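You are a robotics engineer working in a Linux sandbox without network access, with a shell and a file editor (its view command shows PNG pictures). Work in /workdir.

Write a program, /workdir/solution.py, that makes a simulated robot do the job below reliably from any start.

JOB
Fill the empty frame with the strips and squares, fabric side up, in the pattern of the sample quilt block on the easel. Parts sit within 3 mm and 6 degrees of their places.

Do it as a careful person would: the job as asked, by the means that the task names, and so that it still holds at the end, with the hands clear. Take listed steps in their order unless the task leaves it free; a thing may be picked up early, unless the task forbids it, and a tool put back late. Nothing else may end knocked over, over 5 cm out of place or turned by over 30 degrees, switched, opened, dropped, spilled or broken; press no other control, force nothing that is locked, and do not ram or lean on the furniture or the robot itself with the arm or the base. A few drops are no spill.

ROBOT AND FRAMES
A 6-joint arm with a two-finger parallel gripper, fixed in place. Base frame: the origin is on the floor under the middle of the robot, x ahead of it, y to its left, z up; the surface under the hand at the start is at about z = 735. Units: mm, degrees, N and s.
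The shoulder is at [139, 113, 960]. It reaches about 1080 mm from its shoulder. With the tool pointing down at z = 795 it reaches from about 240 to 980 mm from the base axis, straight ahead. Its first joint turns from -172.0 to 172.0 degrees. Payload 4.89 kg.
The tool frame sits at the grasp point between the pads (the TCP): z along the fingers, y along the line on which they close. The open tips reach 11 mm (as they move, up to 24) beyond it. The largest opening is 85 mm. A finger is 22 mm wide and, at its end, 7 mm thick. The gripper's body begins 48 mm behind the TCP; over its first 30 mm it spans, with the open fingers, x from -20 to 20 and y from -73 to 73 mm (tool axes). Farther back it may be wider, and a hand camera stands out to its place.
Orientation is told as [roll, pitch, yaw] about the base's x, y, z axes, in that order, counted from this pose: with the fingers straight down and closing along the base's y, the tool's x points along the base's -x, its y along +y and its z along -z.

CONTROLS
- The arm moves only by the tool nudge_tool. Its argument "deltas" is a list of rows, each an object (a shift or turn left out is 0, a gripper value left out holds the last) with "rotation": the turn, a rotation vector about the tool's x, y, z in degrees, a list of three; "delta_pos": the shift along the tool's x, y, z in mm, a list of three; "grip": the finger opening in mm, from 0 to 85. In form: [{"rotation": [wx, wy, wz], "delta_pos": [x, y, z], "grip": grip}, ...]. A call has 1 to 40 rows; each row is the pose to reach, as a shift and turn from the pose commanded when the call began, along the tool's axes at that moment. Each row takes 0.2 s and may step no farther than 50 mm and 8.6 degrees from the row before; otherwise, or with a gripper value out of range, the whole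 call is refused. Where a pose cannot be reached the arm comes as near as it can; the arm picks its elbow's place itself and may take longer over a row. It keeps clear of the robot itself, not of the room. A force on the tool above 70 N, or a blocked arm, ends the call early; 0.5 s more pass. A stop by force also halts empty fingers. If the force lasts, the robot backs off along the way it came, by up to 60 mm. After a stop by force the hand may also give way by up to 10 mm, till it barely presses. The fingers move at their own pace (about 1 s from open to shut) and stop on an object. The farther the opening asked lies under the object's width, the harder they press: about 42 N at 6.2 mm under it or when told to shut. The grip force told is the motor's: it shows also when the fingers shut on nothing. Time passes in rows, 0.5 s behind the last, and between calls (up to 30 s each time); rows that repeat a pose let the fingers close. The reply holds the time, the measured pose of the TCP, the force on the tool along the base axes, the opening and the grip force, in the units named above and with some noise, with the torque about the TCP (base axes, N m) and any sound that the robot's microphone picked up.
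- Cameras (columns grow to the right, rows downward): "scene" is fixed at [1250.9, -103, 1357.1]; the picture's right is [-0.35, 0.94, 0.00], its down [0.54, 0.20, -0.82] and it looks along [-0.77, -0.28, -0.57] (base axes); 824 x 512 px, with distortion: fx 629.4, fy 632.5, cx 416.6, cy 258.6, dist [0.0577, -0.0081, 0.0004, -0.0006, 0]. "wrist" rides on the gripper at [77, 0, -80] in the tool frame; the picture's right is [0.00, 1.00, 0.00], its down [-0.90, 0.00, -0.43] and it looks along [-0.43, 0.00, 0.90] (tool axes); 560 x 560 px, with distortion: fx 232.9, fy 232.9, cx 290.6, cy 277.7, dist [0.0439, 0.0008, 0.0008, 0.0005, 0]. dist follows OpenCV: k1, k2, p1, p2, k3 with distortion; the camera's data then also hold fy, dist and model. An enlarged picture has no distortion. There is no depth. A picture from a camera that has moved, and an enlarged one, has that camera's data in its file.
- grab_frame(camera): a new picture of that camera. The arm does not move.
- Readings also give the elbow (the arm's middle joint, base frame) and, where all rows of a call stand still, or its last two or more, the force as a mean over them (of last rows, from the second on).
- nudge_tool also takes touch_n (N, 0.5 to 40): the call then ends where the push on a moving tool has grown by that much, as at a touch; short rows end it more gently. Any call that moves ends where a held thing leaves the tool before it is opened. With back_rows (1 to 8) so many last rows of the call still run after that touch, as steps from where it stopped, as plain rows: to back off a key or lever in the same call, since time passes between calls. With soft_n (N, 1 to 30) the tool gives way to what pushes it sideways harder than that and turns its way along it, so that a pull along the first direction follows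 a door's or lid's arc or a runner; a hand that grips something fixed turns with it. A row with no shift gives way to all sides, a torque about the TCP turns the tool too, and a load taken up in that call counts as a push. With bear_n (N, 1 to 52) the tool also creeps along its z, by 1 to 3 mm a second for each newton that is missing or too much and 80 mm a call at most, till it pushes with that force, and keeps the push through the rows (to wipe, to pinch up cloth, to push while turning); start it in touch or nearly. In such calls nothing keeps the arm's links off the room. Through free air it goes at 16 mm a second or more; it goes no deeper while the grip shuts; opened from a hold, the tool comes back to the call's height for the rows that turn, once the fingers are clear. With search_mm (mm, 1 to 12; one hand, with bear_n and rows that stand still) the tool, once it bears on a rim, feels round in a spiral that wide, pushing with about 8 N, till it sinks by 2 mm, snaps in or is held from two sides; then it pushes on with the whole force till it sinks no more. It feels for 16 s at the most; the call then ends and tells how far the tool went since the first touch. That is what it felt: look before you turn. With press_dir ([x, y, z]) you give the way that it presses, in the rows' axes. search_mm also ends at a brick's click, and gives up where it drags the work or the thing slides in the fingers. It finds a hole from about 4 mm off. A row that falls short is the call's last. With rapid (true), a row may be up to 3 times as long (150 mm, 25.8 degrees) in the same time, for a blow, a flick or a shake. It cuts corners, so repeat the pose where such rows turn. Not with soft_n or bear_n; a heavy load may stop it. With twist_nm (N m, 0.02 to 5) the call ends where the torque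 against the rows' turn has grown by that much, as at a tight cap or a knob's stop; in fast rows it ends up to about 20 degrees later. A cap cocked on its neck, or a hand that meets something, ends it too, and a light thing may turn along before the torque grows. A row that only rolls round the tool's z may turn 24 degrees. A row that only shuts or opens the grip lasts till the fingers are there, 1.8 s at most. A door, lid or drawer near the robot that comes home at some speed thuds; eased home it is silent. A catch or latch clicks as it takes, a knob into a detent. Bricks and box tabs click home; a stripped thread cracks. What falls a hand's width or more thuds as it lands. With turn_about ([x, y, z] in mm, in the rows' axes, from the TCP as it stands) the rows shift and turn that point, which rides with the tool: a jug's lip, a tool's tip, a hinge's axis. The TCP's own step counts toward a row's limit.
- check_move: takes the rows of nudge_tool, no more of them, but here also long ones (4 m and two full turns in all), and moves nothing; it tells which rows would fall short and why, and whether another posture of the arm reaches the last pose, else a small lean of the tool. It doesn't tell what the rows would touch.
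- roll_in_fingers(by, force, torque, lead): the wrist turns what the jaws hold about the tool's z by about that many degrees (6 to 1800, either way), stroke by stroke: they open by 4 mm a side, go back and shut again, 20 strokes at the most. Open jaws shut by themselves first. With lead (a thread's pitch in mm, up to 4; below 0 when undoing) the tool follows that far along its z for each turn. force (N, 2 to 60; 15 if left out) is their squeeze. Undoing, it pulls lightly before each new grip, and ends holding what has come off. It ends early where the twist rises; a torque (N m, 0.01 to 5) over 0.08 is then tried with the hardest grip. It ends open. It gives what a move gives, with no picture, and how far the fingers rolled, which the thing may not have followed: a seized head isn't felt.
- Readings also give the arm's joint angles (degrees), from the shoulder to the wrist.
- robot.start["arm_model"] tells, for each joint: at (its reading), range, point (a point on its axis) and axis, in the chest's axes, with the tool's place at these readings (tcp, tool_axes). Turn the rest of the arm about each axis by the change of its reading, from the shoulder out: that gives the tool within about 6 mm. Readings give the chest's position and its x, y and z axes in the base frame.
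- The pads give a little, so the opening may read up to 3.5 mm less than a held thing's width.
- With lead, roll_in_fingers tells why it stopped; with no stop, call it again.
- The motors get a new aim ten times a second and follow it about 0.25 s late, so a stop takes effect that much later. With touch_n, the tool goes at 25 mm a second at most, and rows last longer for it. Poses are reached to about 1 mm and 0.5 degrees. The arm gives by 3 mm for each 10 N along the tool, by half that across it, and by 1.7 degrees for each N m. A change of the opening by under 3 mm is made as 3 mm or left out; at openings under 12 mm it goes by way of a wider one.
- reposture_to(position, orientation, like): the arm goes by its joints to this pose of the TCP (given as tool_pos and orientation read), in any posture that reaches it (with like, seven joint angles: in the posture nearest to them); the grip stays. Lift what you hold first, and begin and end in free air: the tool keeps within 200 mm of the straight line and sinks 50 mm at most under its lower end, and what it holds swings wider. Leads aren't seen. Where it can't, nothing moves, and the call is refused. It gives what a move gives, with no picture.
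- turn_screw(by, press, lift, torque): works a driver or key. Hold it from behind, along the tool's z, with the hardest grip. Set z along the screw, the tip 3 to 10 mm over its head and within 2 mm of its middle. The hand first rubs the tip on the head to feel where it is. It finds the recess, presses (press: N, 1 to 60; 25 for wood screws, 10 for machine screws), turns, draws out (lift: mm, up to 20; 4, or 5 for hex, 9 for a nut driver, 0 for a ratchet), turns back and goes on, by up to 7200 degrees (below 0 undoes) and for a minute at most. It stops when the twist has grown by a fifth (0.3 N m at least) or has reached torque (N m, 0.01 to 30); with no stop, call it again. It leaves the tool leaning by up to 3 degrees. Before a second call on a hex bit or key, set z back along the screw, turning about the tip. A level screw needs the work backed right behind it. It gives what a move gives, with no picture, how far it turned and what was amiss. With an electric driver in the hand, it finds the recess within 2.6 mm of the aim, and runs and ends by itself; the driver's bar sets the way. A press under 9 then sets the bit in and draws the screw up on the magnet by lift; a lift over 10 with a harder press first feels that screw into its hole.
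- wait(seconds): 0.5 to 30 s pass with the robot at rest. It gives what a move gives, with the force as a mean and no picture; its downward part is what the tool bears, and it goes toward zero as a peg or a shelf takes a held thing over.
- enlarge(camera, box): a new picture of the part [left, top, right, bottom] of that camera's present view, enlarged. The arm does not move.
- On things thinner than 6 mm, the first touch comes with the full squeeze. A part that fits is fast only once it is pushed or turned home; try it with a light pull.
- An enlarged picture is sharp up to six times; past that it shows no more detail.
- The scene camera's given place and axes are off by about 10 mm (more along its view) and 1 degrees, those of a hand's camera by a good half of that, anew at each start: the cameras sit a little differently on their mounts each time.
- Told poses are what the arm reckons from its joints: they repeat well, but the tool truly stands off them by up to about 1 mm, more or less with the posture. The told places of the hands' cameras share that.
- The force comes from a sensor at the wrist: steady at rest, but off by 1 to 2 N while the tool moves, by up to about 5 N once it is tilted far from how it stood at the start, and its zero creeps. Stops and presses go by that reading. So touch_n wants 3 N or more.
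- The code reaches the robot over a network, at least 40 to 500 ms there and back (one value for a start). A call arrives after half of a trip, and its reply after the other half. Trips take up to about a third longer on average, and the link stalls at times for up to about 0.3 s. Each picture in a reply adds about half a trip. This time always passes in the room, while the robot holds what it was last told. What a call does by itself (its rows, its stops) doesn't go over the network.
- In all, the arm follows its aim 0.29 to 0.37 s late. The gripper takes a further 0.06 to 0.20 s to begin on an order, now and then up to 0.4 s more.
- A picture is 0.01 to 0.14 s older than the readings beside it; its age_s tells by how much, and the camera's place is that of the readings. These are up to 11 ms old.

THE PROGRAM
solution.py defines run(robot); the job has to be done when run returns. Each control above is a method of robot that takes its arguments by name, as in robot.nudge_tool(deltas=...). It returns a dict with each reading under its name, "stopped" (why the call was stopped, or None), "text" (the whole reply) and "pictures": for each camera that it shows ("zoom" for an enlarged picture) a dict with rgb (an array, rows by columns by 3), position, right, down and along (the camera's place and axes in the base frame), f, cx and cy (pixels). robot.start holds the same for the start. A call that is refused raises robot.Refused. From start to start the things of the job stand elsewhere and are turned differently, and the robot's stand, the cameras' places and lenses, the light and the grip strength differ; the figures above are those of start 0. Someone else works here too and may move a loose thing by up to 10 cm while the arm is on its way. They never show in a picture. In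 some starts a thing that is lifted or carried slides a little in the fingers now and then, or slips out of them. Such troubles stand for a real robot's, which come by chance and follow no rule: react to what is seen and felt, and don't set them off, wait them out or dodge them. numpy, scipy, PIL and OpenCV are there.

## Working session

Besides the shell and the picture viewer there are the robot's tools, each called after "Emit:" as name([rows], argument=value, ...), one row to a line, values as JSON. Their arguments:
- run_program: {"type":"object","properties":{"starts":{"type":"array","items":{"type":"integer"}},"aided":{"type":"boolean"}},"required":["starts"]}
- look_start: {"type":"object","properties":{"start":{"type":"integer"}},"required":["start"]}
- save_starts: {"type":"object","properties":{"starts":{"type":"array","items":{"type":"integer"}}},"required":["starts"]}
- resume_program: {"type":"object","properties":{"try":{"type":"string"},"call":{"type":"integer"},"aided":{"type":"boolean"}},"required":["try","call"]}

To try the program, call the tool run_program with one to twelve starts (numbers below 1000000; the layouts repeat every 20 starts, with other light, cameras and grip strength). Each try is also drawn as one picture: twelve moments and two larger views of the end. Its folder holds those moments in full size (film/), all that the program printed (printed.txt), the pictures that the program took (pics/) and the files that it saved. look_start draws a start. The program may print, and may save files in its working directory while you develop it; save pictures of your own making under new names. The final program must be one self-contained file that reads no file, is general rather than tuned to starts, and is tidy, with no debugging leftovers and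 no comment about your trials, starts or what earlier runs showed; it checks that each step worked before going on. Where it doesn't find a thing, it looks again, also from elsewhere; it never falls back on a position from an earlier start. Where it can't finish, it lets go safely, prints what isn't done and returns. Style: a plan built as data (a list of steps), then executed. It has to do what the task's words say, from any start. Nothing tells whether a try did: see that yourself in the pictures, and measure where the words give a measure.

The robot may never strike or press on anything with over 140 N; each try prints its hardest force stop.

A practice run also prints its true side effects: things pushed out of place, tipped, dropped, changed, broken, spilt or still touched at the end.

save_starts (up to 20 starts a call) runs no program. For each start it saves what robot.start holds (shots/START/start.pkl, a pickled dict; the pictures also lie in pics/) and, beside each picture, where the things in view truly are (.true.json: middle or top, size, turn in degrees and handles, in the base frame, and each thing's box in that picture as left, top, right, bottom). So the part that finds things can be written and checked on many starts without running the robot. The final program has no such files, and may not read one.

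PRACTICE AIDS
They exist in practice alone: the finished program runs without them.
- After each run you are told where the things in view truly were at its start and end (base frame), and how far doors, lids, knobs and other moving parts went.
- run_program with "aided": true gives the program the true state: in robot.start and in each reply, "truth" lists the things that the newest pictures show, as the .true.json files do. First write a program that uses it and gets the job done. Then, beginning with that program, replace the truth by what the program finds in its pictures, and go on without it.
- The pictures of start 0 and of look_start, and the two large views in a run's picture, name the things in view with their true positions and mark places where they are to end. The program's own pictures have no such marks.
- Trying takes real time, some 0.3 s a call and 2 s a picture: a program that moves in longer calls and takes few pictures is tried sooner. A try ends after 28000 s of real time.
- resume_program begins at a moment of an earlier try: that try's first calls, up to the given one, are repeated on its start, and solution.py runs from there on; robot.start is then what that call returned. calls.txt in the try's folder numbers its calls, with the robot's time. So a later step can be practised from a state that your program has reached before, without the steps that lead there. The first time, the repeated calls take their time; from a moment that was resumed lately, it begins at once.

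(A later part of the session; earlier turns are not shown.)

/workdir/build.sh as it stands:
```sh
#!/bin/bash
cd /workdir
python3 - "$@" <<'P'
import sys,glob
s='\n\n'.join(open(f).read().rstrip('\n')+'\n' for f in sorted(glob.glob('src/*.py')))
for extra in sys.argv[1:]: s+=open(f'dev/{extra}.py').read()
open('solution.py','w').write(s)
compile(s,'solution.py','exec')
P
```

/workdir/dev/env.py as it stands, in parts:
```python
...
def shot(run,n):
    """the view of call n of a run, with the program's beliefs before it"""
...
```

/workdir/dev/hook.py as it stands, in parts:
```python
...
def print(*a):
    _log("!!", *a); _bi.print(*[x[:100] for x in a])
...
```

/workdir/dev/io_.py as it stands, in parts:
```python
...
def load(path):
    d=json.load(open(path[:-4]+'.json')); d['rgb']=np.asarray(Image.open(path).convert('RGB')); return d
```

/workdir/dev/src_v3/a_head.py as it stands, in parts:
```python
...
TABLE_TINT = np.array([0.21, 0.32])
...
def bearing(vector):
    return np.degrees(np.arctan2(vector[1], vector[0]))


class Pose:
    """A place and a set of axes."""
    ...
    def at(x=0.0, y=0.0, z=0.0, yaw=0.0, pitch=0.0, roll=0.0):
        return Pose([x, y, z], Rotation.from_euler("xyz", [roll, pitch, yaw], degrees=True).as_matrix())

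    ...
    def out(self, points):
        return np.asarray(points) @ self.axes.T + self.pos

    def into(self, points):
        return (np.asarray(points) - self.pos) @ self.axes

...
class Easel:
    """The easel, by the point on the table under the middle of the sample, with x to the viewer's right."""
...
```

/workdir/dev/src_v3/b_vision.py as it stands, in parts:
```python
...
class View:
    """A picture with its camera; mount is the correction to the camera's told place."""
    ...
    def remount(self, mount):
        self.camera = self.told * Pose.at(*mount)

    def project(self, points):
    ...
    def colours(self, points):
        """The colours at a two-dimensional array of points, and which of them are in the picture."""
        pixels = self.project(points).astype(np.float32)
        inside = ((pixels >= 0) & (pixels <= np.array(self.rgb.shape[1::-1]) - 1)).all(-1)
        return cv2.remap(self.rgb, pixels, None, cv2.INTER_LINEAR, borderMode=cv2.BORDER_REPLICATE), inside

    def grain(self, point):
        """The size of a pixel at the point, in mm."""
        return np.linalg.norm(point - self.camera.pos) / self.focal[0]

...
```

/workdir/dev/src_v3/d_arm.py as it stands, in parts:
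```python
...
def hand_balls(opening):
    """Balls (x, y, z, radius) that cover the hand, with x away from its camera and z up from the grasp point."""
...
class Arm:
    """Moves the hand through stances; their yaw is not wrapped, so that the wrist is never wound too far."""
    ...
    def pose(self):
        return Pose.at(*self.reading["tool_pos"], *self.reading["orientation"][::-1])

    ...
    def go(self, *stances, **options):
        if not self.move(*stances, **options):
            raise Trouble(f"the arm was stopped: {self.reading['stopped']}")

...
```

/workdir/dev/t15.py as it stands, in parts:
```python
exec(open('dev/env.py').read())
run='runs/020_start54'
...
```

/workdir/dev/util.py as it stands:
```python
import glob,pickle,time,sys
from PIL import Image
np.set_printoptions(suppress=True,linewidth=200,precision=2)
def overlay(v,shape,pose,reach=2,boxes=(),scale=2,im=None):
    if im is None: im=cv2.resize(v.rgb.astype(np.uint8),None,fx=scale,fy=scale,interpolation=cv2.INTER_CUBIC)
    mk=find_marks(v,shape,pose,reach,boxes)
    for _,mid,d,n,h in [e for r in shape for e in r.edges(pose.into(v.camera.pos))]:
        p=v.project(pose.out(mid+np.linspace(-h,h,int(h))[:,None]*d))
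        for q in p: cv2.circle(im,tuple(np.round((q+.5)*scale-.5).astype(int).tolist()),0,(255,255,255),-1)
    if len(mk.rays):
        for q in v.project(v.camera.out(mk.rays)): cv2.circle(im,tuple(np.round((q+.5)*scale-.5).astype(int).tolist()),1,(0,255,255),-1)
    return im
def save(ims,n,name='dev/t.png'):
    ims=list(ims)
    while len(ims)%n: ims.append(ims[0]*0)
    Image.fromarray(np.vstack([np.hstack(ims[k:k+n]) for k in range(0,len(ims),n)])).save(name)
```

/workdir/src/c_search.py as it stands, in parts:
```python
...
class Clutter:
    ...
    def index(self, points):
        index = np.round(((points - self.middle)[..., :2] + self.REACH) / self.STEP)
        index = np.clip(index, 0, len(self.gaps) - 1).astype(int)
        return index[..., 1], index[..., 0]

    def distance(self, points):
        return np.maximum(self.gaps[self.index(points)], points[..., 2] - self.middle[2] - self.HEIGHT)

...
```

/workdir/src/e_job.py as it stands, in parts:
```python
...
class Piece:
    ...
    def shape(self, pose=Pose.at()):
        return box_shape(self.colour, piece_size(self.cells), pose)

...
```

```bash
cd /workdir && grep -n '^< study_sample\|^< map_table' runs/021_start57/log.txt; awk '/> lay the yellow strip of 2/{f=1} f' runs/021_start57/log.txt | cut -c1-230 | head -70
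```

```text
28:< study_sample easel [ 318.17 -738.65  734.4   175.13    0.      0.  ] cpu 2.3
30:< map_table missing [] cpu 6.8
> lay the yellow strip of 2 cells
   #415 t1029 n30  [189.5, -774.8, 823.8] [-0.8, -6.3, 3.8] F [-1.7, 2.2, 2.1] M [-0.22, -0.24, 0.06] op 60.0 0.0  
  fit#416 yellow d [-0.57 -0.67  0.    0.51  0.    0.  ] [ 8 20  8 20] [ 8 20  8 20] 1.0 
  print 0.241
> take the yellow strip of 2 cells
   #417 t1032 n4  [189.8, -776.1, 801.5] [-1.6, -7.0, 4.6] F [0.0, 0.4, -0.6] M [-0.04, 0.01, -0.01] op 60.0 0.1 stopped in row 4: the force on the tool passed its limit at  
!! lay the yellow strip of 2 cells: the arm was stopped: stopped in row 4: the force on the tool passed its limit at 70 N (the readings are from after the stop); the commanded pose is now the measured one
> recover
   #418 t1034 n3  [189.6, -776.1, 802.0] [-1.5, -6.9, 4.5] F [-0.19, -0.13, -0.34] M [0.05, -0.04, 0.0] op 67.2 0.0  
   #419 t1036 n4  [189.5, -776.2, 830.8] [-1.5, -6.9, 4.5] F [-0.3, -0.1, -0.5] M [0.03, -0.04, -0.02] op 67.2 0.1  
> lay the yellow strip of 2 cells
   #420 t1038 n2  [190.5, -776.0, 821.1] [0.0, -6.0, 4.4] F [0.0, 0.5, -0.2] M [-0.06, -0.02, 0.0] op 60.0 0.1  
  fit#421 yellow d [-0.03 -0.43  0.    0.03  0.    0.  ] [ 8 20  8 20] [ 8 20  8 20] 1.0 
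  print 0.241
> take the yellow strip of 2 cells
   #422 t1040 n4  [188.4, -777.0, 792.6] [-0.7, -6.5, 4.7] F [-0.6, 0.1, -0.4] M [-0.01, -0.09, -0.02] op 60.4 0.1 stopped in row 4: the force on the tool passed its limit at  
!! lay the yellow strip of 2 cells: the arm was stopped: stopped in row 4: the force on the tool passed its limit at 70 N (the readings are from after the stop); the commanded pose is now the measured one
> recover
   #423 t1042 n3  [188.5, -776.8, 792.9] [-0.6, -6.4, 4.7] F [-0.69, 0.08, -0.36] M [0.01, -0.12, -0.01] op 67.2 0.1  
   #424 t1044 n5  [188.6, -776.0, 831.0] [-0.6, -6.4, 4.7] F [-0.2, 0.4, -0.9] M [-0.04, -0.04, -0.01] op 67.2 0.0  
> lay the yellow strip of 2 cells
   #425 t1046 n2  [191.2, -775.5, 820.7] [0.3, -5.8, 4.1] F [-0.3, 0.6, -0.2] M [-0.08, -0.04, -0.02] op 60.4 0.0  
  fit#426 yellow d [ 0.01  0.3   0.   -0.1   0.    0.  ] [ 8 20  8 20] [ 8 20  8 20] 1.0 
  print 0.244
> take the yellow strip of 2 cells
   #427 t1048 n4  [189.1, -775.7, 781.8] [-0.5, -6.4, 4.4] F [-0.9, 4.1, 7.1] M [-0.46, -0.39, 0.16] op 60.4 0.0  
   #428 t1050 n8 T [188.9, -775.5, 780.5] [-0.2, -6.2, 4.4] F [-1.7, 1.8, 0.8] M [-0.2, -0.2, 0.03] op 60.4 0.0 stopped in row 3: the force on the tool changed by as much a 
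!! lay the yellow strip of 2 cells: the fingers met something at the yellow strip of 2 cells
> recover
   #429 t1052 n3  [189.1, -775.6, 781.1] [0.0, -6.0, 4.5] F [-0.96, 1.68, 0.75] M [-0.17, -0.12, 0.01] op 67.2 0.1  
   #430 t1054 n6  [189.8, -776.3, 830.5] [0.2, -5.9, 4.4] F [-0.2, 0.7, -0.4] M [-0.1, -0.04, -0.04] op 67.2 0.0  
> lay the yellow strip of 2 cells
> look_round
   #431 t1056 n7  [195.5, -777.7, 1049.7] [0.3, 0.3, 29.5] F [-0.1, 0.7, -0.6] M [-0.1, -0.01, -0.02] op 85.2 0.0  
   #433 t1061 n16  [195.5, -777.6, 1049.2] [-0.7, 0.3, -90.4] F [-0.2, 0.7, -0.5] M [-0.1, -0.01, -0.04] op 85.2 0.2  
   #435 t1066 n17  [195.4, -777.8, 1049.4] [-0.1, -0.8, 149.8] F [-0.2, 0.7, -0.4] M [-0.09, -0.04, -0.01] op 85.2 0.1  
> study the yellow strip of 2 cells
   #437 t1073 n5  [224.4, -819.3, 973.1] [0.2, -0.6, 124.5] F [-0.4, 0.6, -0.8] M [-0.07, -0.04, 0.01] op 85.2 0.1  
   #439 t1077 n13  [237.2, -749.5, 974.4] [-0.6, -0.1, -145.4] F [-0.3, 0.2, -0.5] M [-0.02, -0.04, -0.01] op 85.2 0.1  
   #441 t1082 n17  [165.9, -735.9, 845.0] [-0.4, 0.4, -55.3] F [-0.2, 0.6, -0.2] M [-0.04, 0.0, -0.01] op 85.2 0.0  
   #443 t1087 n13  [153.5, -805.3, 844.1] [0.5, 0.1, 34.4] F [-0.2, 1.0, -1.0] M [-0.13, -0.03, -0.01] op 85.2 0.1  
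  fit#444 None d [0. 0. 0. 0. 0. 0.] [0 0 0 0] [0 0 0 0] 0.0 LOST
< study True [array([ 192.95, -776.33,  734.4 ,   94.33,    0.  ,    0.  ])] cpu 6.6
> take the yellow strip of 2 cells
   #445 t1096 n6  [191.6, -777.0, 820.5] [0.2, -5.5, 4.0] F [-0.2, 0.3, 0.0] M [-0.01, -0.02, -0.03] op 60.4 0.0  
   #446 t1098 n4  [190.0, -777.1, 781.7] [-0.4, -5.8, 4.3] F [-0.2, 3.1, 4.3] M [-0.35, -0.23, 0.1] op 60.4 0.0  
   #447 t1100 n8 T [190.0, -776.9, 780.6] [-0.3, -5.8, 4.4] F [-0.7, 1.7, -0.4] M [-0.18, -0.05, 0.04] op 60.4 0.1 stopped in row 3: the force on the tool changed by as much a 
!! lay the yellow strip of 2 cells: the fingers met something at the yellow strip of 2 cells
> recover
   #448 t1102 n3  [190.0, -777.2, 781.3] [0.0, -5.6, 4.4] F [-0.69, 1.49, 0.38] M [-0.17, -0.13, 0.02] op 67.2 0.0  
   #449 t1104 n6  [189.5, -777.6, 830.6] [0.2, -5.4, 4.3] F [-0.2, 0.2, -0.4] M [-0.01, -0.01, -0.03] op 67.2 0.0  
> lay the yellow strip of 2 cells
> look_round
   #450 t1106 n7  [194.6, -779.4, 1049.7] [0.7, 0.1, 29.5] F [0.0, 0.5, -1.3] M [-0.06, 0.0, -0.03] op 85.2 0.1  
   #452 t1111 n16  [193.7, -779.3, 1049.4] [-0.1, 0.7, -90.3] F [0.2, 0.5, -0.4] M [-0.06, 0.03, -0.01] op 85.2 0.0  
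   #454 t1116 n16  [193.9, -779.1, 1049.2] [-0.4, -0.6, 149.7] F [-0.3, 1.0, -0.2] M [-0.12, -0.04, -0.01] op 85.2 0.0  
> study the yellow strip of 2 cells
   #456 t1123 n5  [223.6, -819.6, 973.4] [-0.1, -0.6, 125.0] F [-0.3, 0.9, -0.4] M [-0.12, -0.04, -0.01] op 85.2 0.0  
   #458 t1127 n13  [236.4, -749.9, 974.6] [-0.8, 0.1, -145.0] F [-0.1, 0.8, -0.9] M [-0.13, -0.01, -0.02] op 85.2 0.1  
   #460 t1132 n17  [165.3, -736.2, 845.3] [0.0, 0.6, -54.8] F [-0.2, 0.5, -0.7] M [-0.06, -0.03, -0.03] op 85.2 0.1  
   #462 t1136 n13  [153.1, -806.5, 844.6] [0.6, -0.2, 34.8] F [0.0, 0.8, -0.5] M [-0.09, 0.0, 0.0] op 85.2 0.0  
  fit#463 None d [0. 0. 0. 0. 0. 0.] [0 0 0 0] [0 0 0 0] 0.0 LOST
< study True [array([ 193.04, -776.3 ,  734.4 ,   94.41,    0.  ,    0.  ])] cpu 6.7
> take the yellow strip of 2 cells
   #464 t1146 n6  [190.6, -776.9, 820.8] [0.7, -5.6, 4.0] F [-0.4, 0.5, -0.3] M [-0.07, -0.05, -0.03] op 60.4 0.1  
   #465 t1148 n4  [188.9, -776.2, 780.1] [0.5, -5.9, 4.2] F [-0.6, 2.2, 2.6] M [-0.26, -0.23, 0.05] op 60.4 0.0  
   #466 t1149 n8 T [188.9, -776.2, 779.5] [0.3, -5.9, 4.2] F [-0.3, 0.4, -0.1] M [-0.04, -0.03, 0.0] op 60.4 0.0 stopped in row 3: the force on the tool changed by as much a 
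!! lay the yellow strip of 2 cells: the fingers met something at the yellow strip of 2 cells
> recover
   #467 t1151 n3  [188.9, -776.1, 779.9] [0.5, -5.8, 4.3] F [-0.88, 1.6, 0.16] M [-0.18, -0.11, 0.04] op 67.2 0.0  
```

View /workdir/runs/021_start57/film.png

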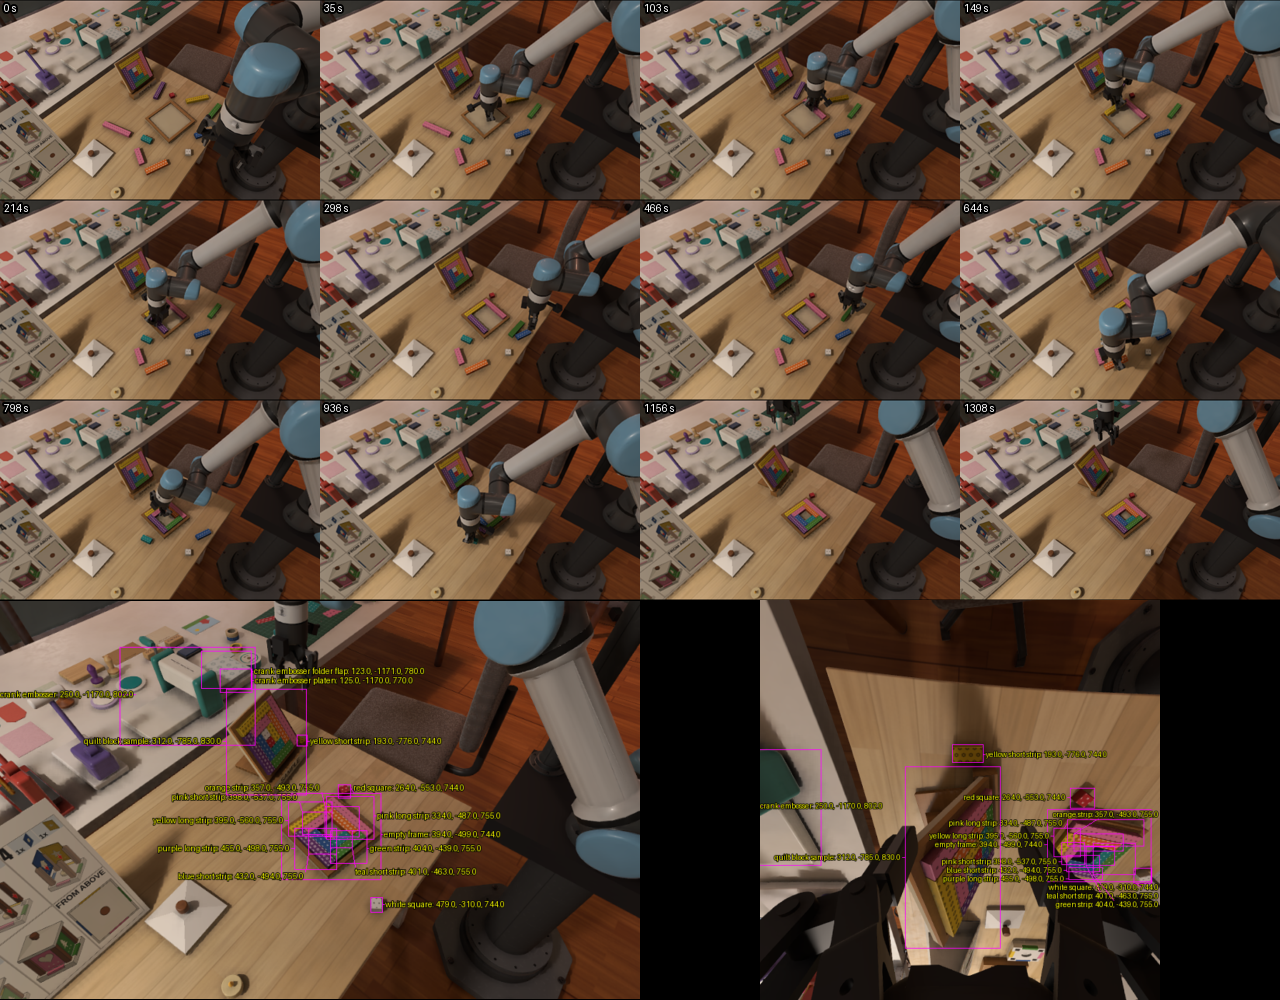

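```bash
cd /workdir && for d in runs/*_start57 runs/*_start37 runs/*_start17; do echo $d; grep '^< study_sample' $d/log.txt; done; cat > dev/t16.py <<'P'
import pickle,sys,glob,numpy as np
for run in sorted(sum((glob.glob(f'runs/{a}*') for a in sys.argv[1:]),[])):
    try: M=pickle.load(open(run+'/meta.pkl','rb'))
    except Exception: continue
    last=None; out=[]
    for m in M:
        t=m['truth'].get('quilt block sample')
        if t and (t['centre'],t['yaw'])!=last:
            last=(t['centre'],t['yaw']); out.append((m['n'],*t['centre'][:2],t['yaw']))
    print(run[5:],out)
P
python3 dev/t16.py 014 015 016 017 018 020 021; awk '/> lay the yellow strip of 2/{f=1} f' runs/017_start57/log.txt | cut -c1-230 | head -14
```

```text
runs/017_start57
< study_sample easel [ 318.88 -738.56  734.6   175.38    0.      0.  ] cpu 2.4
runs/021_start57
< study_sample easel [ 318.17 -738.65  734.4   175.13    0.      0.  ] cpu 2.3
runs/008_start37
runs/*_start17
014_start21 [(4, 396.0, -775.0, -178.0)]
014_start26 [(4, 344.0, 660.0, 2.0)]
015_start20 [(4, 579.0, -674.0, 174.0)]
015_start23 [(4, 444.0, -799.0, -161.0)]
015_start25 [(4, 330.0, -719.0, 180.0)]
015_start40 [(4, 579.0, -674.0, 174.0)]
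015_start55 [(4, 423.0, -875.0, -170.0)]
015_start56 [(4, 389.0, -869.0, -157.0)]
016_start42 [(4, 423.0, -727.0, -178.0)]
016_start44 [(4, 411.0, -711.0, -162.0)]
016_start47 [(4, 496.0, -702.0, 172.0)]
016_start48 [(4, 365.0, -755.0, 178.0)]
016_start49 [(4, 372.0, -779.0, -176.0)]
016_start50 [(4, 405.0, -853.0, -165.0)]
016_start51 [(4, 455.0, -817.0, -161.0)]
017_start52 [(4, 811.0, -216.0, -151.0)]
017_start53 [(4, 460.0, -758.0, -179.0)]
017_start54 [(4, 831.0, -210.0, -165.0)]
017_start57 [(4, 316.0, -764.0, 176.0), (232, 316.0, -772.0, -179.0), (238, 313.0, -785.0, -170.0)]
017_start58 [(4, 430.0, -747.0, -164.0)]
017_start59 [(4, 430.0, -774.0, -174.0)]
018_start48 [(4, 365.0, -755.0, 178.0)]
018_start49 [(4, 372.0, -779.0, -176.0)]
018_start50 [(4, 405.0, -853.0, -165.0)]
018_start52 [(4, 811.0, -216.0, -151.0)]
020_start48 [(4, 365.0, -755.0, 178.0)]
020_start49 [(4, 372.0, -779.0, -176.0)]
020_start52 [(4, 811.0, -216.0, -151.0)]
020_start53 [(4, 460.0, -758.0, -179.0)]
020_start54 [(4, 831.0, -210.0, -165.0)]
021_start52 [(4, 811.0, -216.0, -151.0)]
021_start54 [(4, 831.0, -210.0, -165.0)]
021_start55 [(4, 423.0, -875.0, -170.0)]
021_start56 [(4, 389.0, -869.0, -157.0)]
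021_start57 [(4, 316.0, -764.0, 176.0), (416, 316.0, -770.0, 180.0), (421, 313.0, -776.0, -175.0), (426, 312.0, -779.0, -173.0), (432, 312.0, -783.0, -171.0), (451, 312.0, -784.0, -170.0), (470, 312.0, -785.0, -170.0)]
021_start58 [(4, 430.0, -747.0, -164.0)]
> lay the yellow strip of 2 cells
   #231 t522 n12  [193.9, -779.8, 823.1] [-0.7, -6.7, 5.4] F [-1.0, 2.8, 3.0] M [-0.3, -0.19, 0.05] op 60.8 0.1  
  fit#232 yellow d [-0.08  0.82  0.   -0.17  0.    0.  ] [ 8 20  8 20] [ 8 20  8 20] 1.0 
  print 0.241
> take the yellow strip of 2 cells
   #233 t525 n4  [191.4, -779.6, 782.5] [-1.1, -7.0, 5.5] F [-1.7, 2.8, 5.4] M [-0.31, -0.36, 0.08] op 60.8 0.1  
   #234 t526 n8 T [191.6, -779.4, 780.9] [-0.8, -6.8, 5.5] F [-0.1, 1.8, 1.1] M [-0.18, -0.07, 0.06] op 60.8 0.1 stopped in row 2: the force on the tool changed by as much a 
!! lay the yellow strip of 2 cells: the fingers met something at the yellow strip of 2 cells
> recover
   #235 t528 n3  [191.2, -779.6, 781.7] [-0.5, -6.5, 5.3] F [-1.01, 1.84, 0.41] M [-0.19, -0.14, 0.04] op 67.7 0.2  
   #236 t530 n6  [192.3, -780.2, 831.2] [-0.3, -6.3, 5.1] F [-0.5, 0.6, -0.4] M [-0.06, -0.11, -0.02] op 67.7 0.0  
> lay the yellow strip of 2 cells
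> look_round
   #237 t533 n7  [196.2, -778.3, 1050.5] [0.6, 0.5, 29.7] F [0.0, 0.6, -0.3] M [-0.06, -0.06, -0.02] op 85.2 0.0  grep: runs/008_start37/log.txt: No such file or directory
grep: runs/*_start17/log.txt: No such file or directory
```

```bash
cd /workdir && cat > dev/t17.py <<'P'
exec(open('dev/env.py').read())
run='runs/021_start57'
M=pickle.load(open(run+'/meta.pkl','rb'))
print(M[0]['truth']['quilt block sample'])
ns=[m['n'] for m in M]; k=[m['n'] for m in M if m['easel'] is not None][0]
_,m0=shot(run,k); e=m0['easel']; print(ns[:14])
ims=[]
for n in (ns[ns.index(k)-1],416):
    v,m=shot(run,n); v.remount(m0['mount']); S=900/v.rgb.shape[0]
    im=cv2.resize(np.clip(v.rgb*1.4,0,255).astype(np.uint8),(900,900),interpolation=cv2.INTER_CUBIC)
    for x in (-85,85):
        P=e.pose.out(np.c_[np.full(len(e.PROFILE),x),e.PROFILE]); px=(v.project(P)+0.5)*S-0.5
        if (v.camera.into(P)[:,2]>0).all(): cv2.polylines(im,[px.astype(np.int32)],False,(0,255,0),1)
    ims.append(im)
save(ims,2)
P
python3 dev/t17.py
```

```text
{'name': 'quilt block sample', 'centre': [316.0, -764.0, 830.0], 'size': [170.0, 152.0, 190.0], 'yaw': 176.0, 'tilt': 0, 'foot_top_z': [735.0, 925.0]}
[4, 6, 8, 10, 12, 14, 20, 22, 24, 26, 29, 31, 37, 53]
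```

View /workdir/dev/t.png

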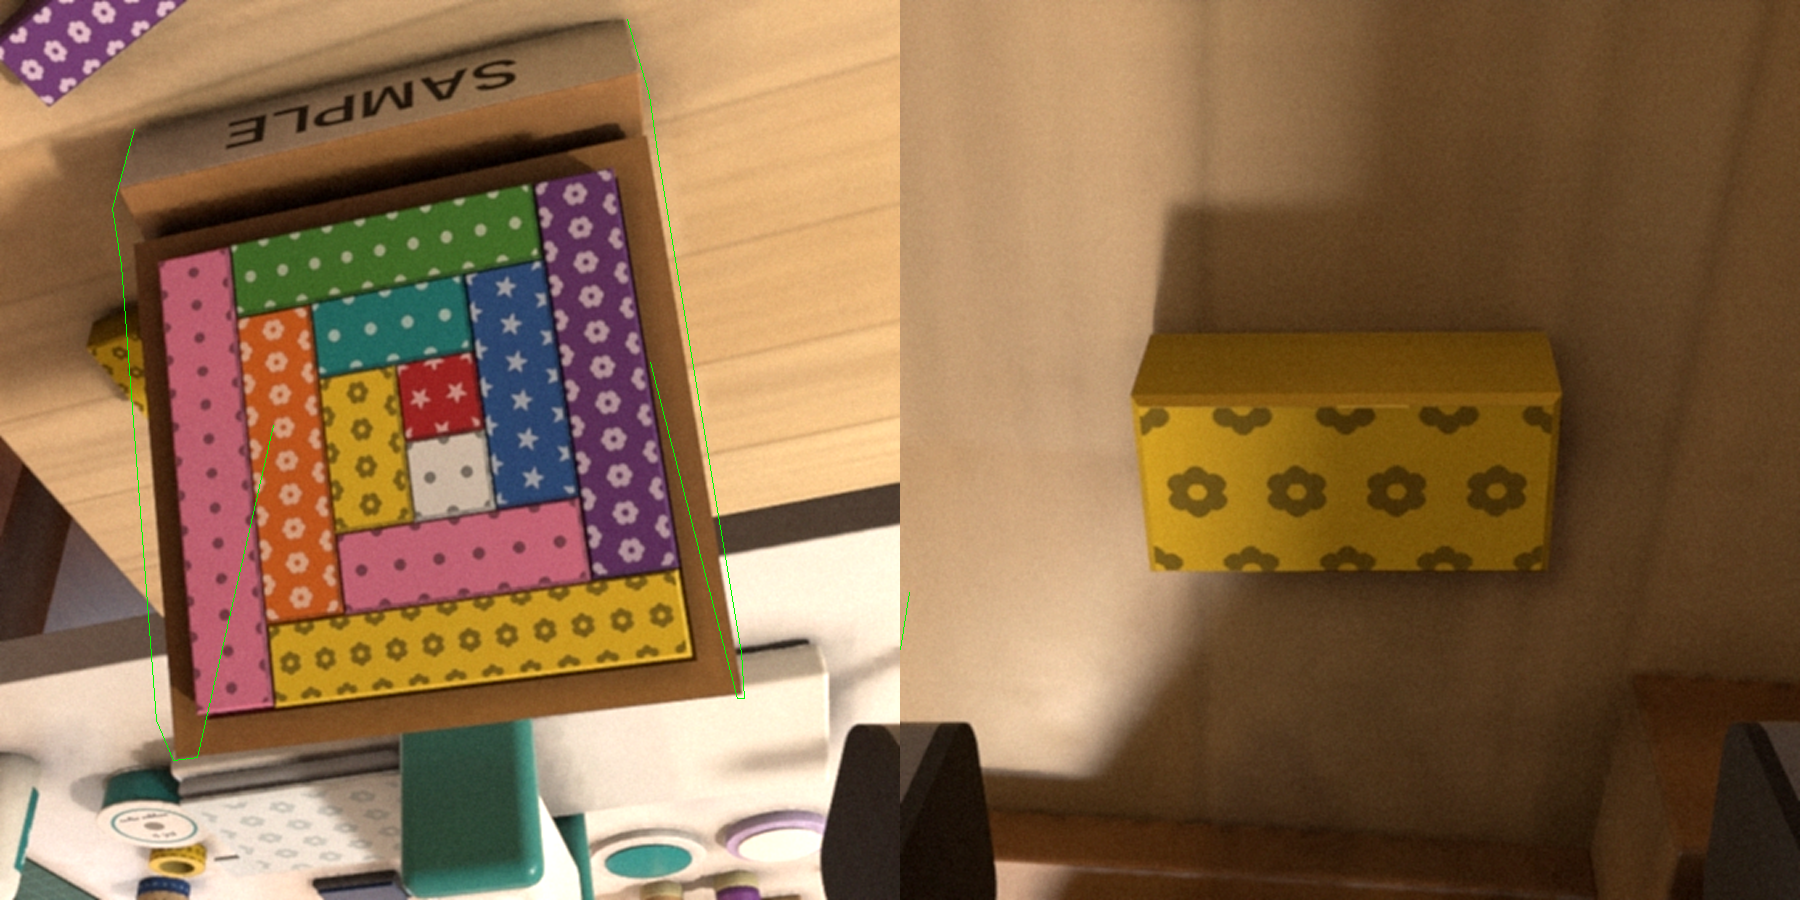

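```bash
cd /workdir && cat > dev/t18.py <<'P'
exec(open('dev/env.py').read())
np.set_printoptions(suppress=True,precision=1)
C=[((189.5,-774.8,823.8),(-0.8,-6.3,3.8),(316,-770,180),(-1.7,2.2,2.1),(-.22,-.24,.06)),
((193.9,-779.8,823.1),(-0.7,-6.7,5.4),(316,-772,181),(-1.0,2.8,3.0),(-.3,-.19,.05)),
((191.4,-779.6,782.5),(-1.1,-7.0,5.5),(313,-785,190),(-1.7,2.8,5.4),(-.31,-.36,.08)),
((189.8,-776.1,801.5),(-1.6,-7.0,4.6),(313,-776,185),None,None),
((189.1,-775.7,781.8),(-0.5,-6.4,4.4),(312,-783,189),(-.9,4.1,7.1),(-.46,-.39,.16)),
((190,-777.1,781.7),(-0.4,-5.8,4.3),(312,-784,190),(-.2,3.1,4.3),(-.35,-.23,.1))]
for pos,rpy,e,F,M in C:
    hand=Pose.at(*pos,*rpy[::-1]); E=Easel(Pose.at(e[0],e[1],735,e[2])*Pose.at(y=-27))
    b=hand_balls(60); d=E.distance(hand.out(b[:,:3]))-b[:,3]
    prof=np.concatenate([np.linspace(a,c,40) for a,c in zip(E.PROFILE,E.PROFILE[1:])])
    P=hand.into(E.pose.out(np.c_[np.full(len(prof),85),prof]))
    print('gap',d.min().round(1),b[d.argmin()],'corner',P[40*4], end=' ')
    if F:
        F=np.array(F)-(-.3,.4,-.4); M=(np.array(M)-(-.04,-.02,-.01))*1000
        r0=hand.into(hand.pos+np.cross(F,M)/(F@F)); u=F@hand.axes/np.linalg.norm(F)
        dd=np.linalg.norm(np.cross(P-r0,u),axis=1); print('line hits edge at',P[dd.argmin()],dd.min().round(1),'dir',u.round(2))
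    else: print()
    print('   ',[tuple(P[i].round().astype(int).tolist()) for i in range(100,165,8)])
P
python3 dev/t18.py; ls runs/021_start57/film | head -20; python3 - <<'P'
import glob,cv2
fs=sorted(glob.glob('/workdir/runs/021_start57/film/*'))
im=cv2.imread(fs[1]); print(im.shape)
ims=[cv2.resize(cv2.imread(fs[i])[y:y+220,x:x+220],None,fx=3,fy=3,interpolation=cv2.INTER_CUBIC) for i,x,y in ((0,480,220),(5,480,80),(7,330,250))]
import numpy as np
cv2.imwrite('/workdir/dev/t.png',np.clip(np.hstack(ims)*1.8,0,255))
P
```

```text
gap 19.4 [  0.   0. 100.  42.] corner [ 51.1 -23.3  96.9] line hits edge at [51.2 -6.3 87.8] 3.7 dir [-0.3  0.6  0.8]
    [(47, 28, 31), (49, 13, 56), (51, -2, 81), (51, -10, 92), (51, -13, 93), (51, -16, 94), (51, -19, 95), (51, -22, 96), (51, -25, 96)]
gap 15.5 [  0.   0. 100.  42.] corner [ 47.5 -22.3  97.8] line hits edge at [ 39.  -47.8  42.4] 1.5 dir [-0.   0.6  0.8]
    [(44, 29, 31), (45, 14, 57), (47, -2, 82), (48, -9, 92), (48, -12, 94), (48, -15, 95), (48, -18, 96), (47, -21, 97), (47, -24, 97)]
gap 12.8 [  0.   0. 100.  42.] corner [ 54.9 -50.3 136.9] line hits edge at [ 46.  -10.2  90.7] 1.6 dir [-0.1  0.4  0.9]
    [(43, 1, 72), (47, -14, 97), (51, -29, 122), (53, -37, 132), (54, -40, 133), (54, -43, 134), (54, -46, 135), (55, -49, 136), (55, -52, 136)]
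gap 16.5 [  0.   0. 100.  42.] corner [ 52.9 -37.7 117.9] 
    [(44, 15, 53), (48, -1, 78), (51, -17, 103), (52, -24, 113), (52, -27, 114), (52, -30, 115), (53, -33, 116), (53, -37, 118), (53, -39, 117)]
gap 12.6 [  0.   0. 100.  42.] corner [ 55.  -48.7 138.5] line hits edge at [ 47.1 -10.9  95. ] 5.7 dir [0.1 0.4 0.9]
    [(44, 2, 73), (48, -13, 98), (52, -28, 123), (53, -35, 133), (54, -38, 135), (54, -41, 136), (54, -44, 137), (55, -48, 138), (55, -50, 138)]
gap 11.2 [  0.   0. 100.  42.] corner [ 53.3 -49.3 139.3] line hits edge at [ 45.1 -11.7  95.7] 9.3 dir [0.1 0.5 0.9]
    [(42, 1, 74), (46, -14, 99), (50, -29, 124), (51, -36, 134), (52, -39, 135), (52, -42, 137), (53, -45, 138), (53, -48, 139), (53, -51, 138)]
00_0s.png
01_35s.png
02_103s.png
03_149s.png
04_214s.png
05_298s.png
06_466s.png
07_644s.png
08_798s.png
09_936s.png
10_1156s.png
11_1308s.png
(400, 640, 3)Traceback (most recent call last):
  File "<stdin>", line 6, in <module>
    return _nx.concatenate(arrs, 1, dtype=dtype, casting=casting)
           ~~~~~~~~~~~~~~~^^^^^^^^^^^^^^^^^^^^^^^^^^^^^^^^^^^^^^^
ValueError: all the input array dimensions except for the concatenation axis must match exactly, but along dimension 0, the array at index 0 has size 540 and the array at index 1 has size 660
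```

View /workdir/dev/t.png

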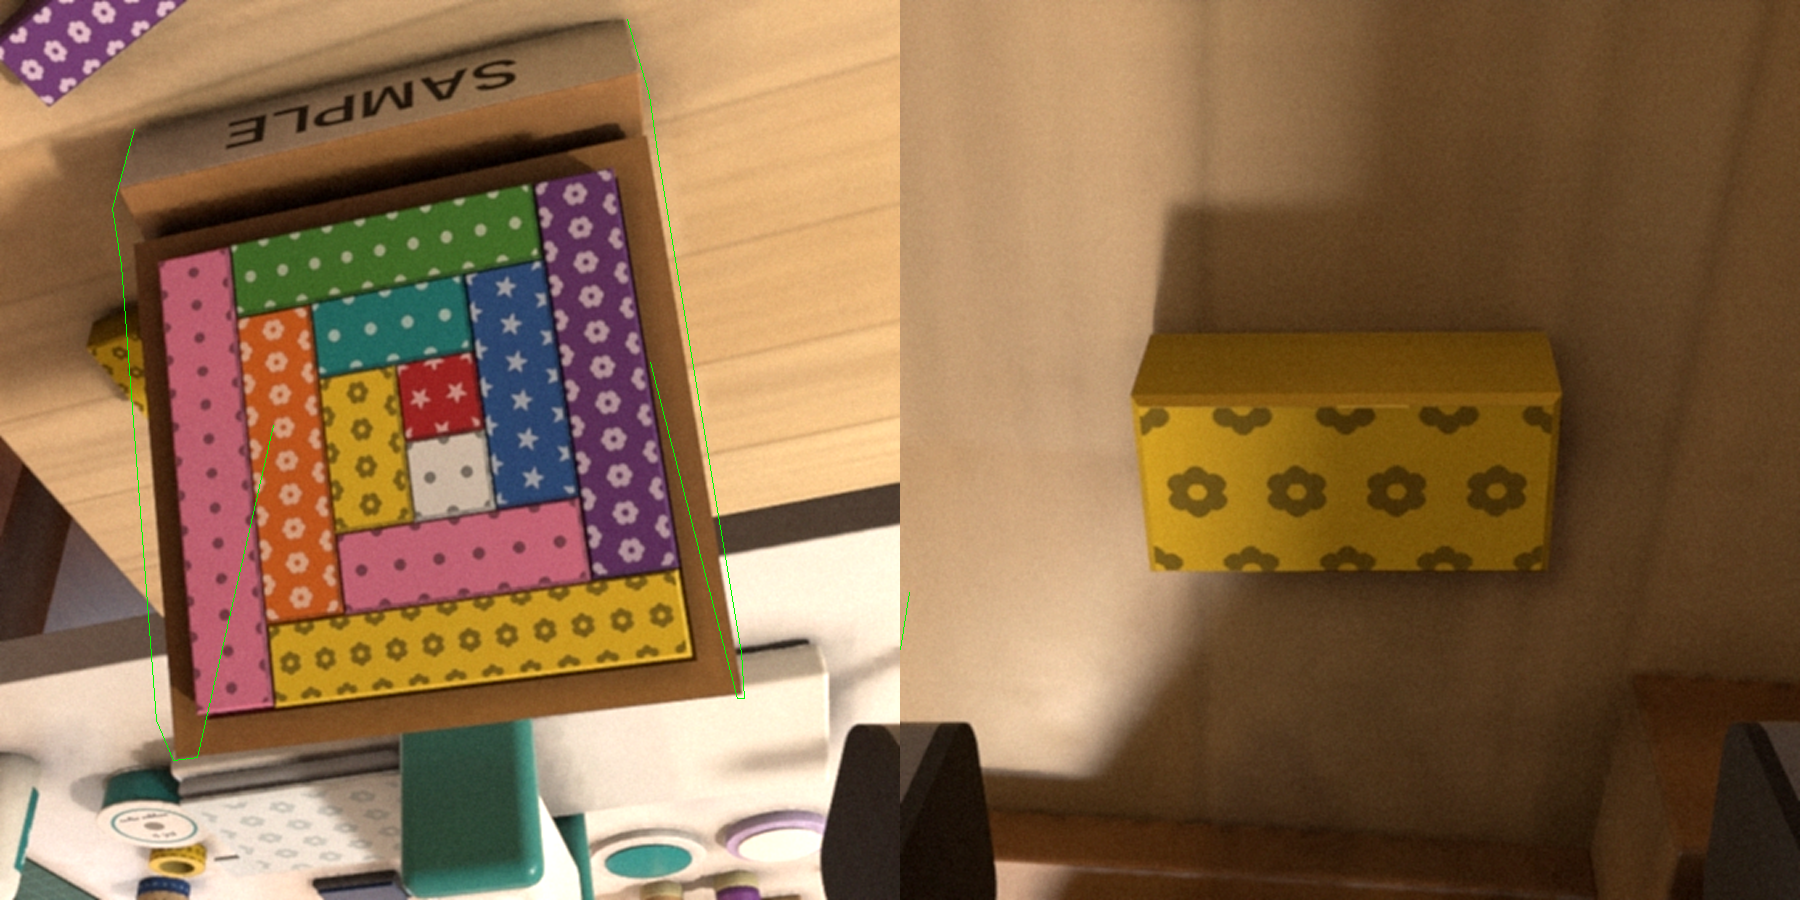

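```bash
cd /workdir && cat > dev/t19.py <<'P'
exec(open('dev/env.py').read())
rows=[]
for st in range(20):
    s=pickle.load(open(f'shots/{st}/start.pkl','rb')); v=View(s['pictures']['scene'],TABLE_TINT)
    hand=Pose.at(*s['tool_pos'],*s['orientation'][::-1]); eye=hand.into(v.camera.pos); px=v.project(hand.out([0,0,90.]))
    if 60<px[0]<760 and 50<px[1]<460: rows.append((abs(eye[0])/np.linalg.norm(eye),st,eye.round(),v,hand,px))
rows.sort(key=first); ims=[]
for c,st,eye,v,hand,px in rows[:3]+rows[-3:]:
    print(st,eye)
    R=150/v.grain(hand.pos); S=600/(2*R); T=np.array([[S,0,300-px[0]*S],[0,S,300-px[1]*S]])
    im=cv2.warpAffine(np.clip(255*(v.rgb/255)**0.55,0,255).astype(np.uint8),T,(600,600),flags=cv2.INTER_CUBIC)
    for b in hand_balls(85):
        if b[3]>20:
            p=v.project(hand.out(b[:3]))*S+T[:,2]; cv2.circle(im,tuple(int(x) for x in p),int(b[3]/v.grain(hand.out(b[:3]))*S),(0,255,0),1)
    p=v.project(hand.out([48,-10,90.]))*S+T[:,2]; cv2.circle(im,tuple(int(x) for x in p),4,(255,0,0),-1)
    ims.append(im)
save(ims,3)
P
python3 dev/t19.py
```

```text
12 [400. 569. 622.]
15 [564. 456. 600.]
4 [893. 792. 597.]
6 [ 736. -291.  490.]
7 [1150.  438.  657.]
17 [-927.  300.  559.]
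```

View /workdir/dev/t.png

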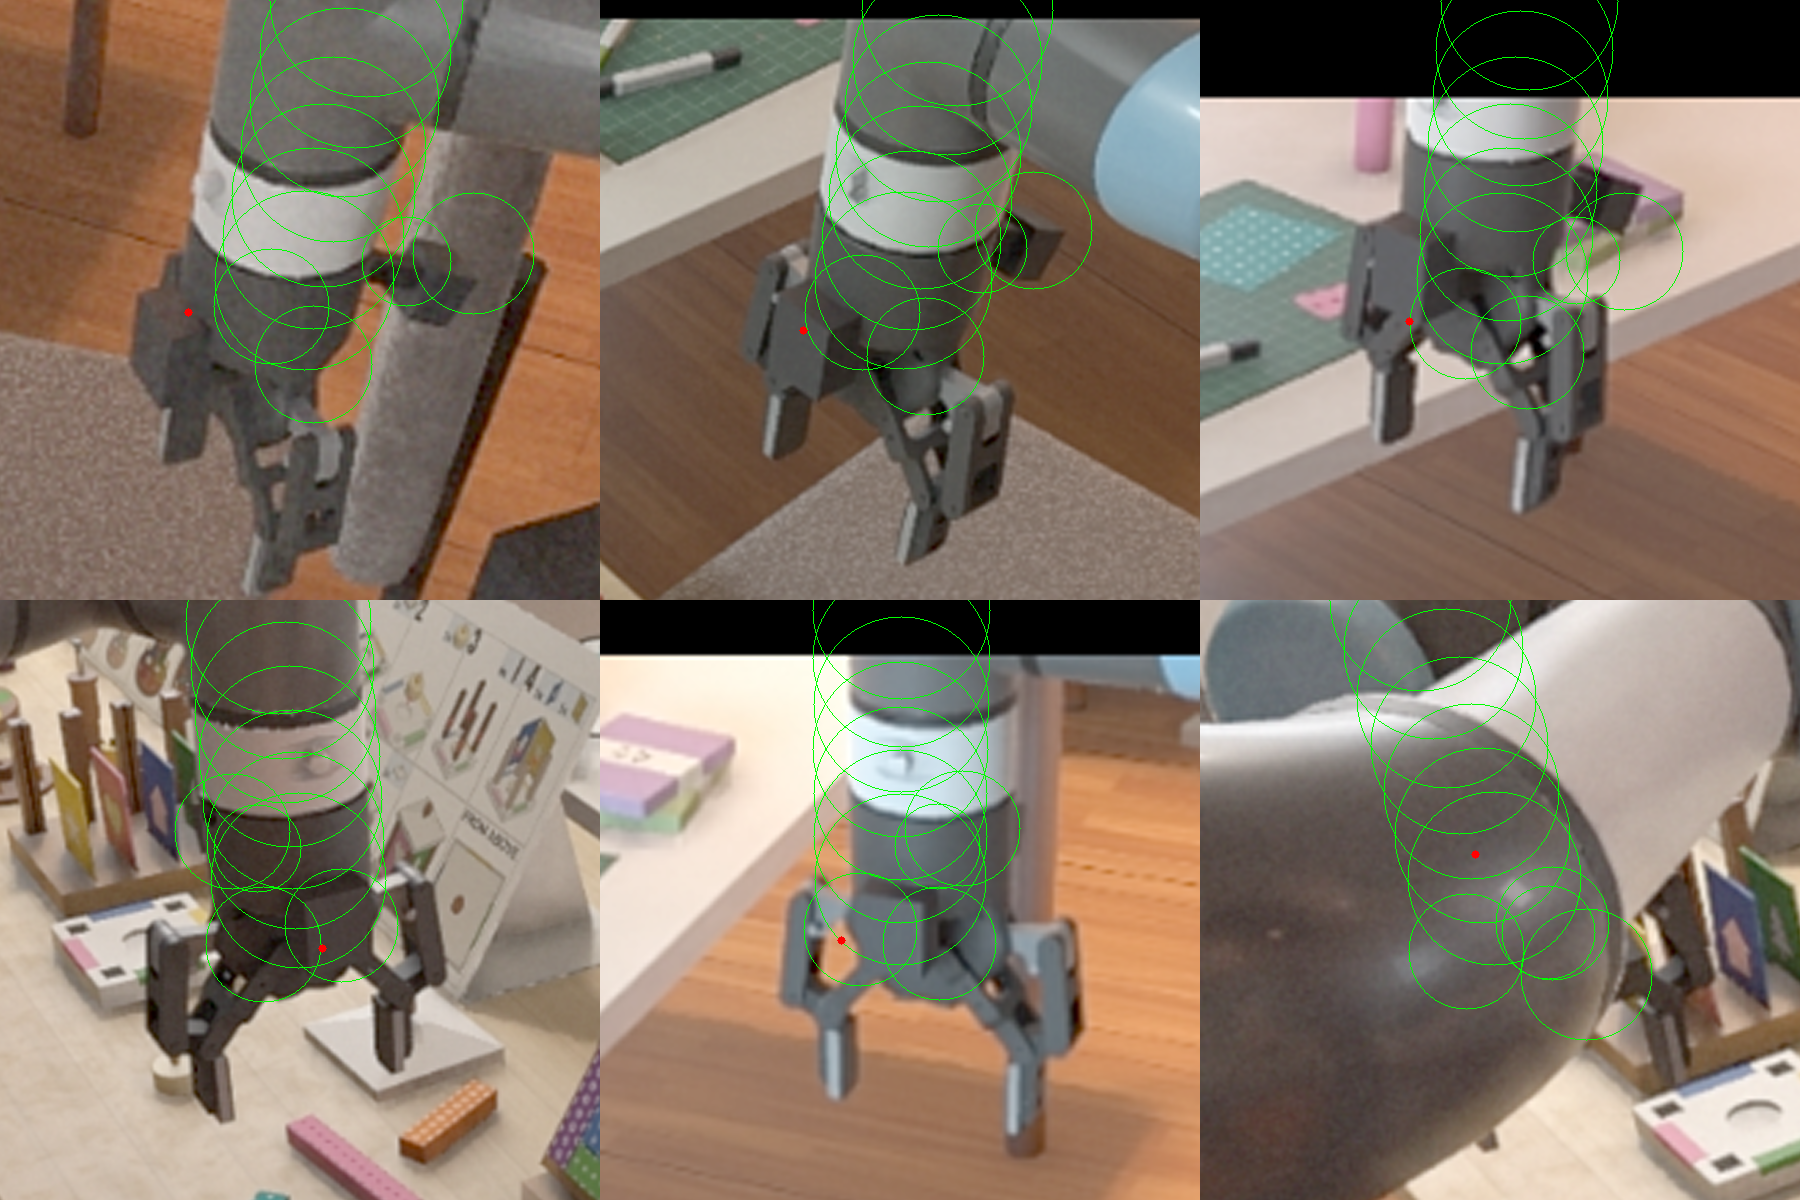

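```bash
cd /workdir && cat > dev/handpics.py <<'P'


def run(robot):
    import pickle
    arm = Arm(robot); cam = View(robot.start["pictures"]["scene"], TABLE_TINT); out = []
    pos = np.array([620.0, -200.0, 1000.0]); az = bearing(cam.camera.pos - pos)
    el = np.degrees(np.arctan2(cam.camera.pos[2] - 1100, np.linalg.norm((cam.camera.pos - pos)[:2])))
    for st in ((*pos, az + 90, 0, -el), (*pos, az, -el, 0), (*pos, az - 90, 0, el)):
        arm.go(np.array(st, float), grip=36)
        px = cam.project(arm.pose.out([0, 0, 100.0])); r = 150 / cam.grain(pos)
        box = [int(max(px[0] - r, 0)), int(max(px[1] - r, 0)), int(px[0] + r), int(px[1] + r)]
        p = robot.enlarge(camera="scene", box=box)["pictures"]["zoom"]
        out.append((p, arm.pose.pos, arm.pose.axes))
    pickle.dump(out, open("hand.pkl", "wb"))
P
./build.sh handpics
```

```text
(no output)
```

Emit:
run_program(starts=[0], aided=true)

```text
start 0: the program ran to its end; ended at 13 s after 6 calls; force stops 0; side effects: none; picture: runs/022_start0/film.png
truly, at the start (base frame, mm): empty frame middle [515.0, -435.0, 744.0], turned 173.0 degrees; red square middle [608.0, -293.0, 744.0], turned 29.0 degrees; white square middle [749.0, -647.0, 744.0], turned -110.0 degrees; yellow short strip middle [357.0, -322.0, 744.0], turned -23.0 degrees; teal short strip middle [665.0, -472.0, 744.0], turned -145.0 degrees; blue short strip middle [755.0, -453.0, 744.0], turned -33.0 degrees; pink short strip middle [759.0, -544.0, 744.0], turned 153.0 degrees; orange strip middle [753.0, -341.0, 744.0], turned -176.0 degrees; green strip middle [504.0, -282.0, 744.0], turned 135.0 degrees; purple long strip middle [399.0, -623.0, 744.0], turned 141.0 degrees; yellow long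 strip middle [340.0, -424.0, 744.0], turned -91.0 degrees; pink long strip middle [756.0, -294.0, 744.0], turned -180.0 degrees
truly, at the end (base frame, mm): empty frame middle [515.0, -435.0, 744.0], turned 173.0 degrees; red square middle [608.0, -293.0, 744.0], turned 29.0 degrees; white square middle [749.0, -647.0, 744.0], turned -110.0 degrees; yellow short strip middle [357.0, -322.0, 744.0], turned -23.0 degrees; teal short strip middle [665.0, -472.0, 744.0], turned -145.0 degrees; blue short strip middle [755.0, -453.0, 744.0], turned -33.0 degrees; pink short strip middle [759.0, -544.0, 744.0], turned 153.0 degrees; orange strip middle [753.0, -341.0, 744.0], turned -176.0 degrees; green strip middle [504.0, -282.0, 744.0], turned 135.0 degrees; purple long strip middle [399.0, -623.0, 744.0], turned 141.0 degrees; yellow long strip middle [340.0, -424.0, 744.0], turned -91.0 degrees; pink long strip middle [756.0, -294.0, 744.0], turned -180.0 degrees; battery tea light middle [930.0, -385.0, 753.0], turned -180.0 degrees
```

```bash
cd /workdir && cat > dev/t20.py <<'P'
exec(open('dev/env.py').read())
ims=[]
for k,(p,pos,axes) in enumerate(pickle.load(open('runs/022_start0/hand.pkl','rb'))):
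    v=View(p,TABLE_TINT); hand=Pose(pos,axes)
    u,z=np.meshgrid(np.arange(-120,120,0.4),np.arange(270,-40,-0.4))
    pts=np.stack([u,0*u,z] if k!=1 else [0*u,u,z],-1)
    im=np.clip(255*(v.colours(hand.out(pts))[0]/255)**0.5,0,255).astype(np.uint8).copy()
    for b in hand_balls(36):
        cv2.circle(im,(int((b[k==1 and 1 or 0]+120)/.4),int((270-b[2])/.4)),int(b[3]/.4),(0,255,0),1)
    for t in range(-120,121,20): cv2.putText(im,str(t),(int((t+120)/.4)-8,12),0,0.35,(255,0,0)); cv2.line(im,(int((t+120)/.4),14),(int((t+120)/.4),24),(255,0,0))
    for t in range(-20,260,20): cv2.putText(im,str(t),(10,int((270-t)/.4)+4),0,0.35,(255,0,0)); cv2.line(im,(0,int((270-t)/.4)),(8,int((270-t)/.4)),(255,0,0))
    ims.append(im)
save(ims,3)
P
python3 dev/t20.py
```

```text
(no output)
```

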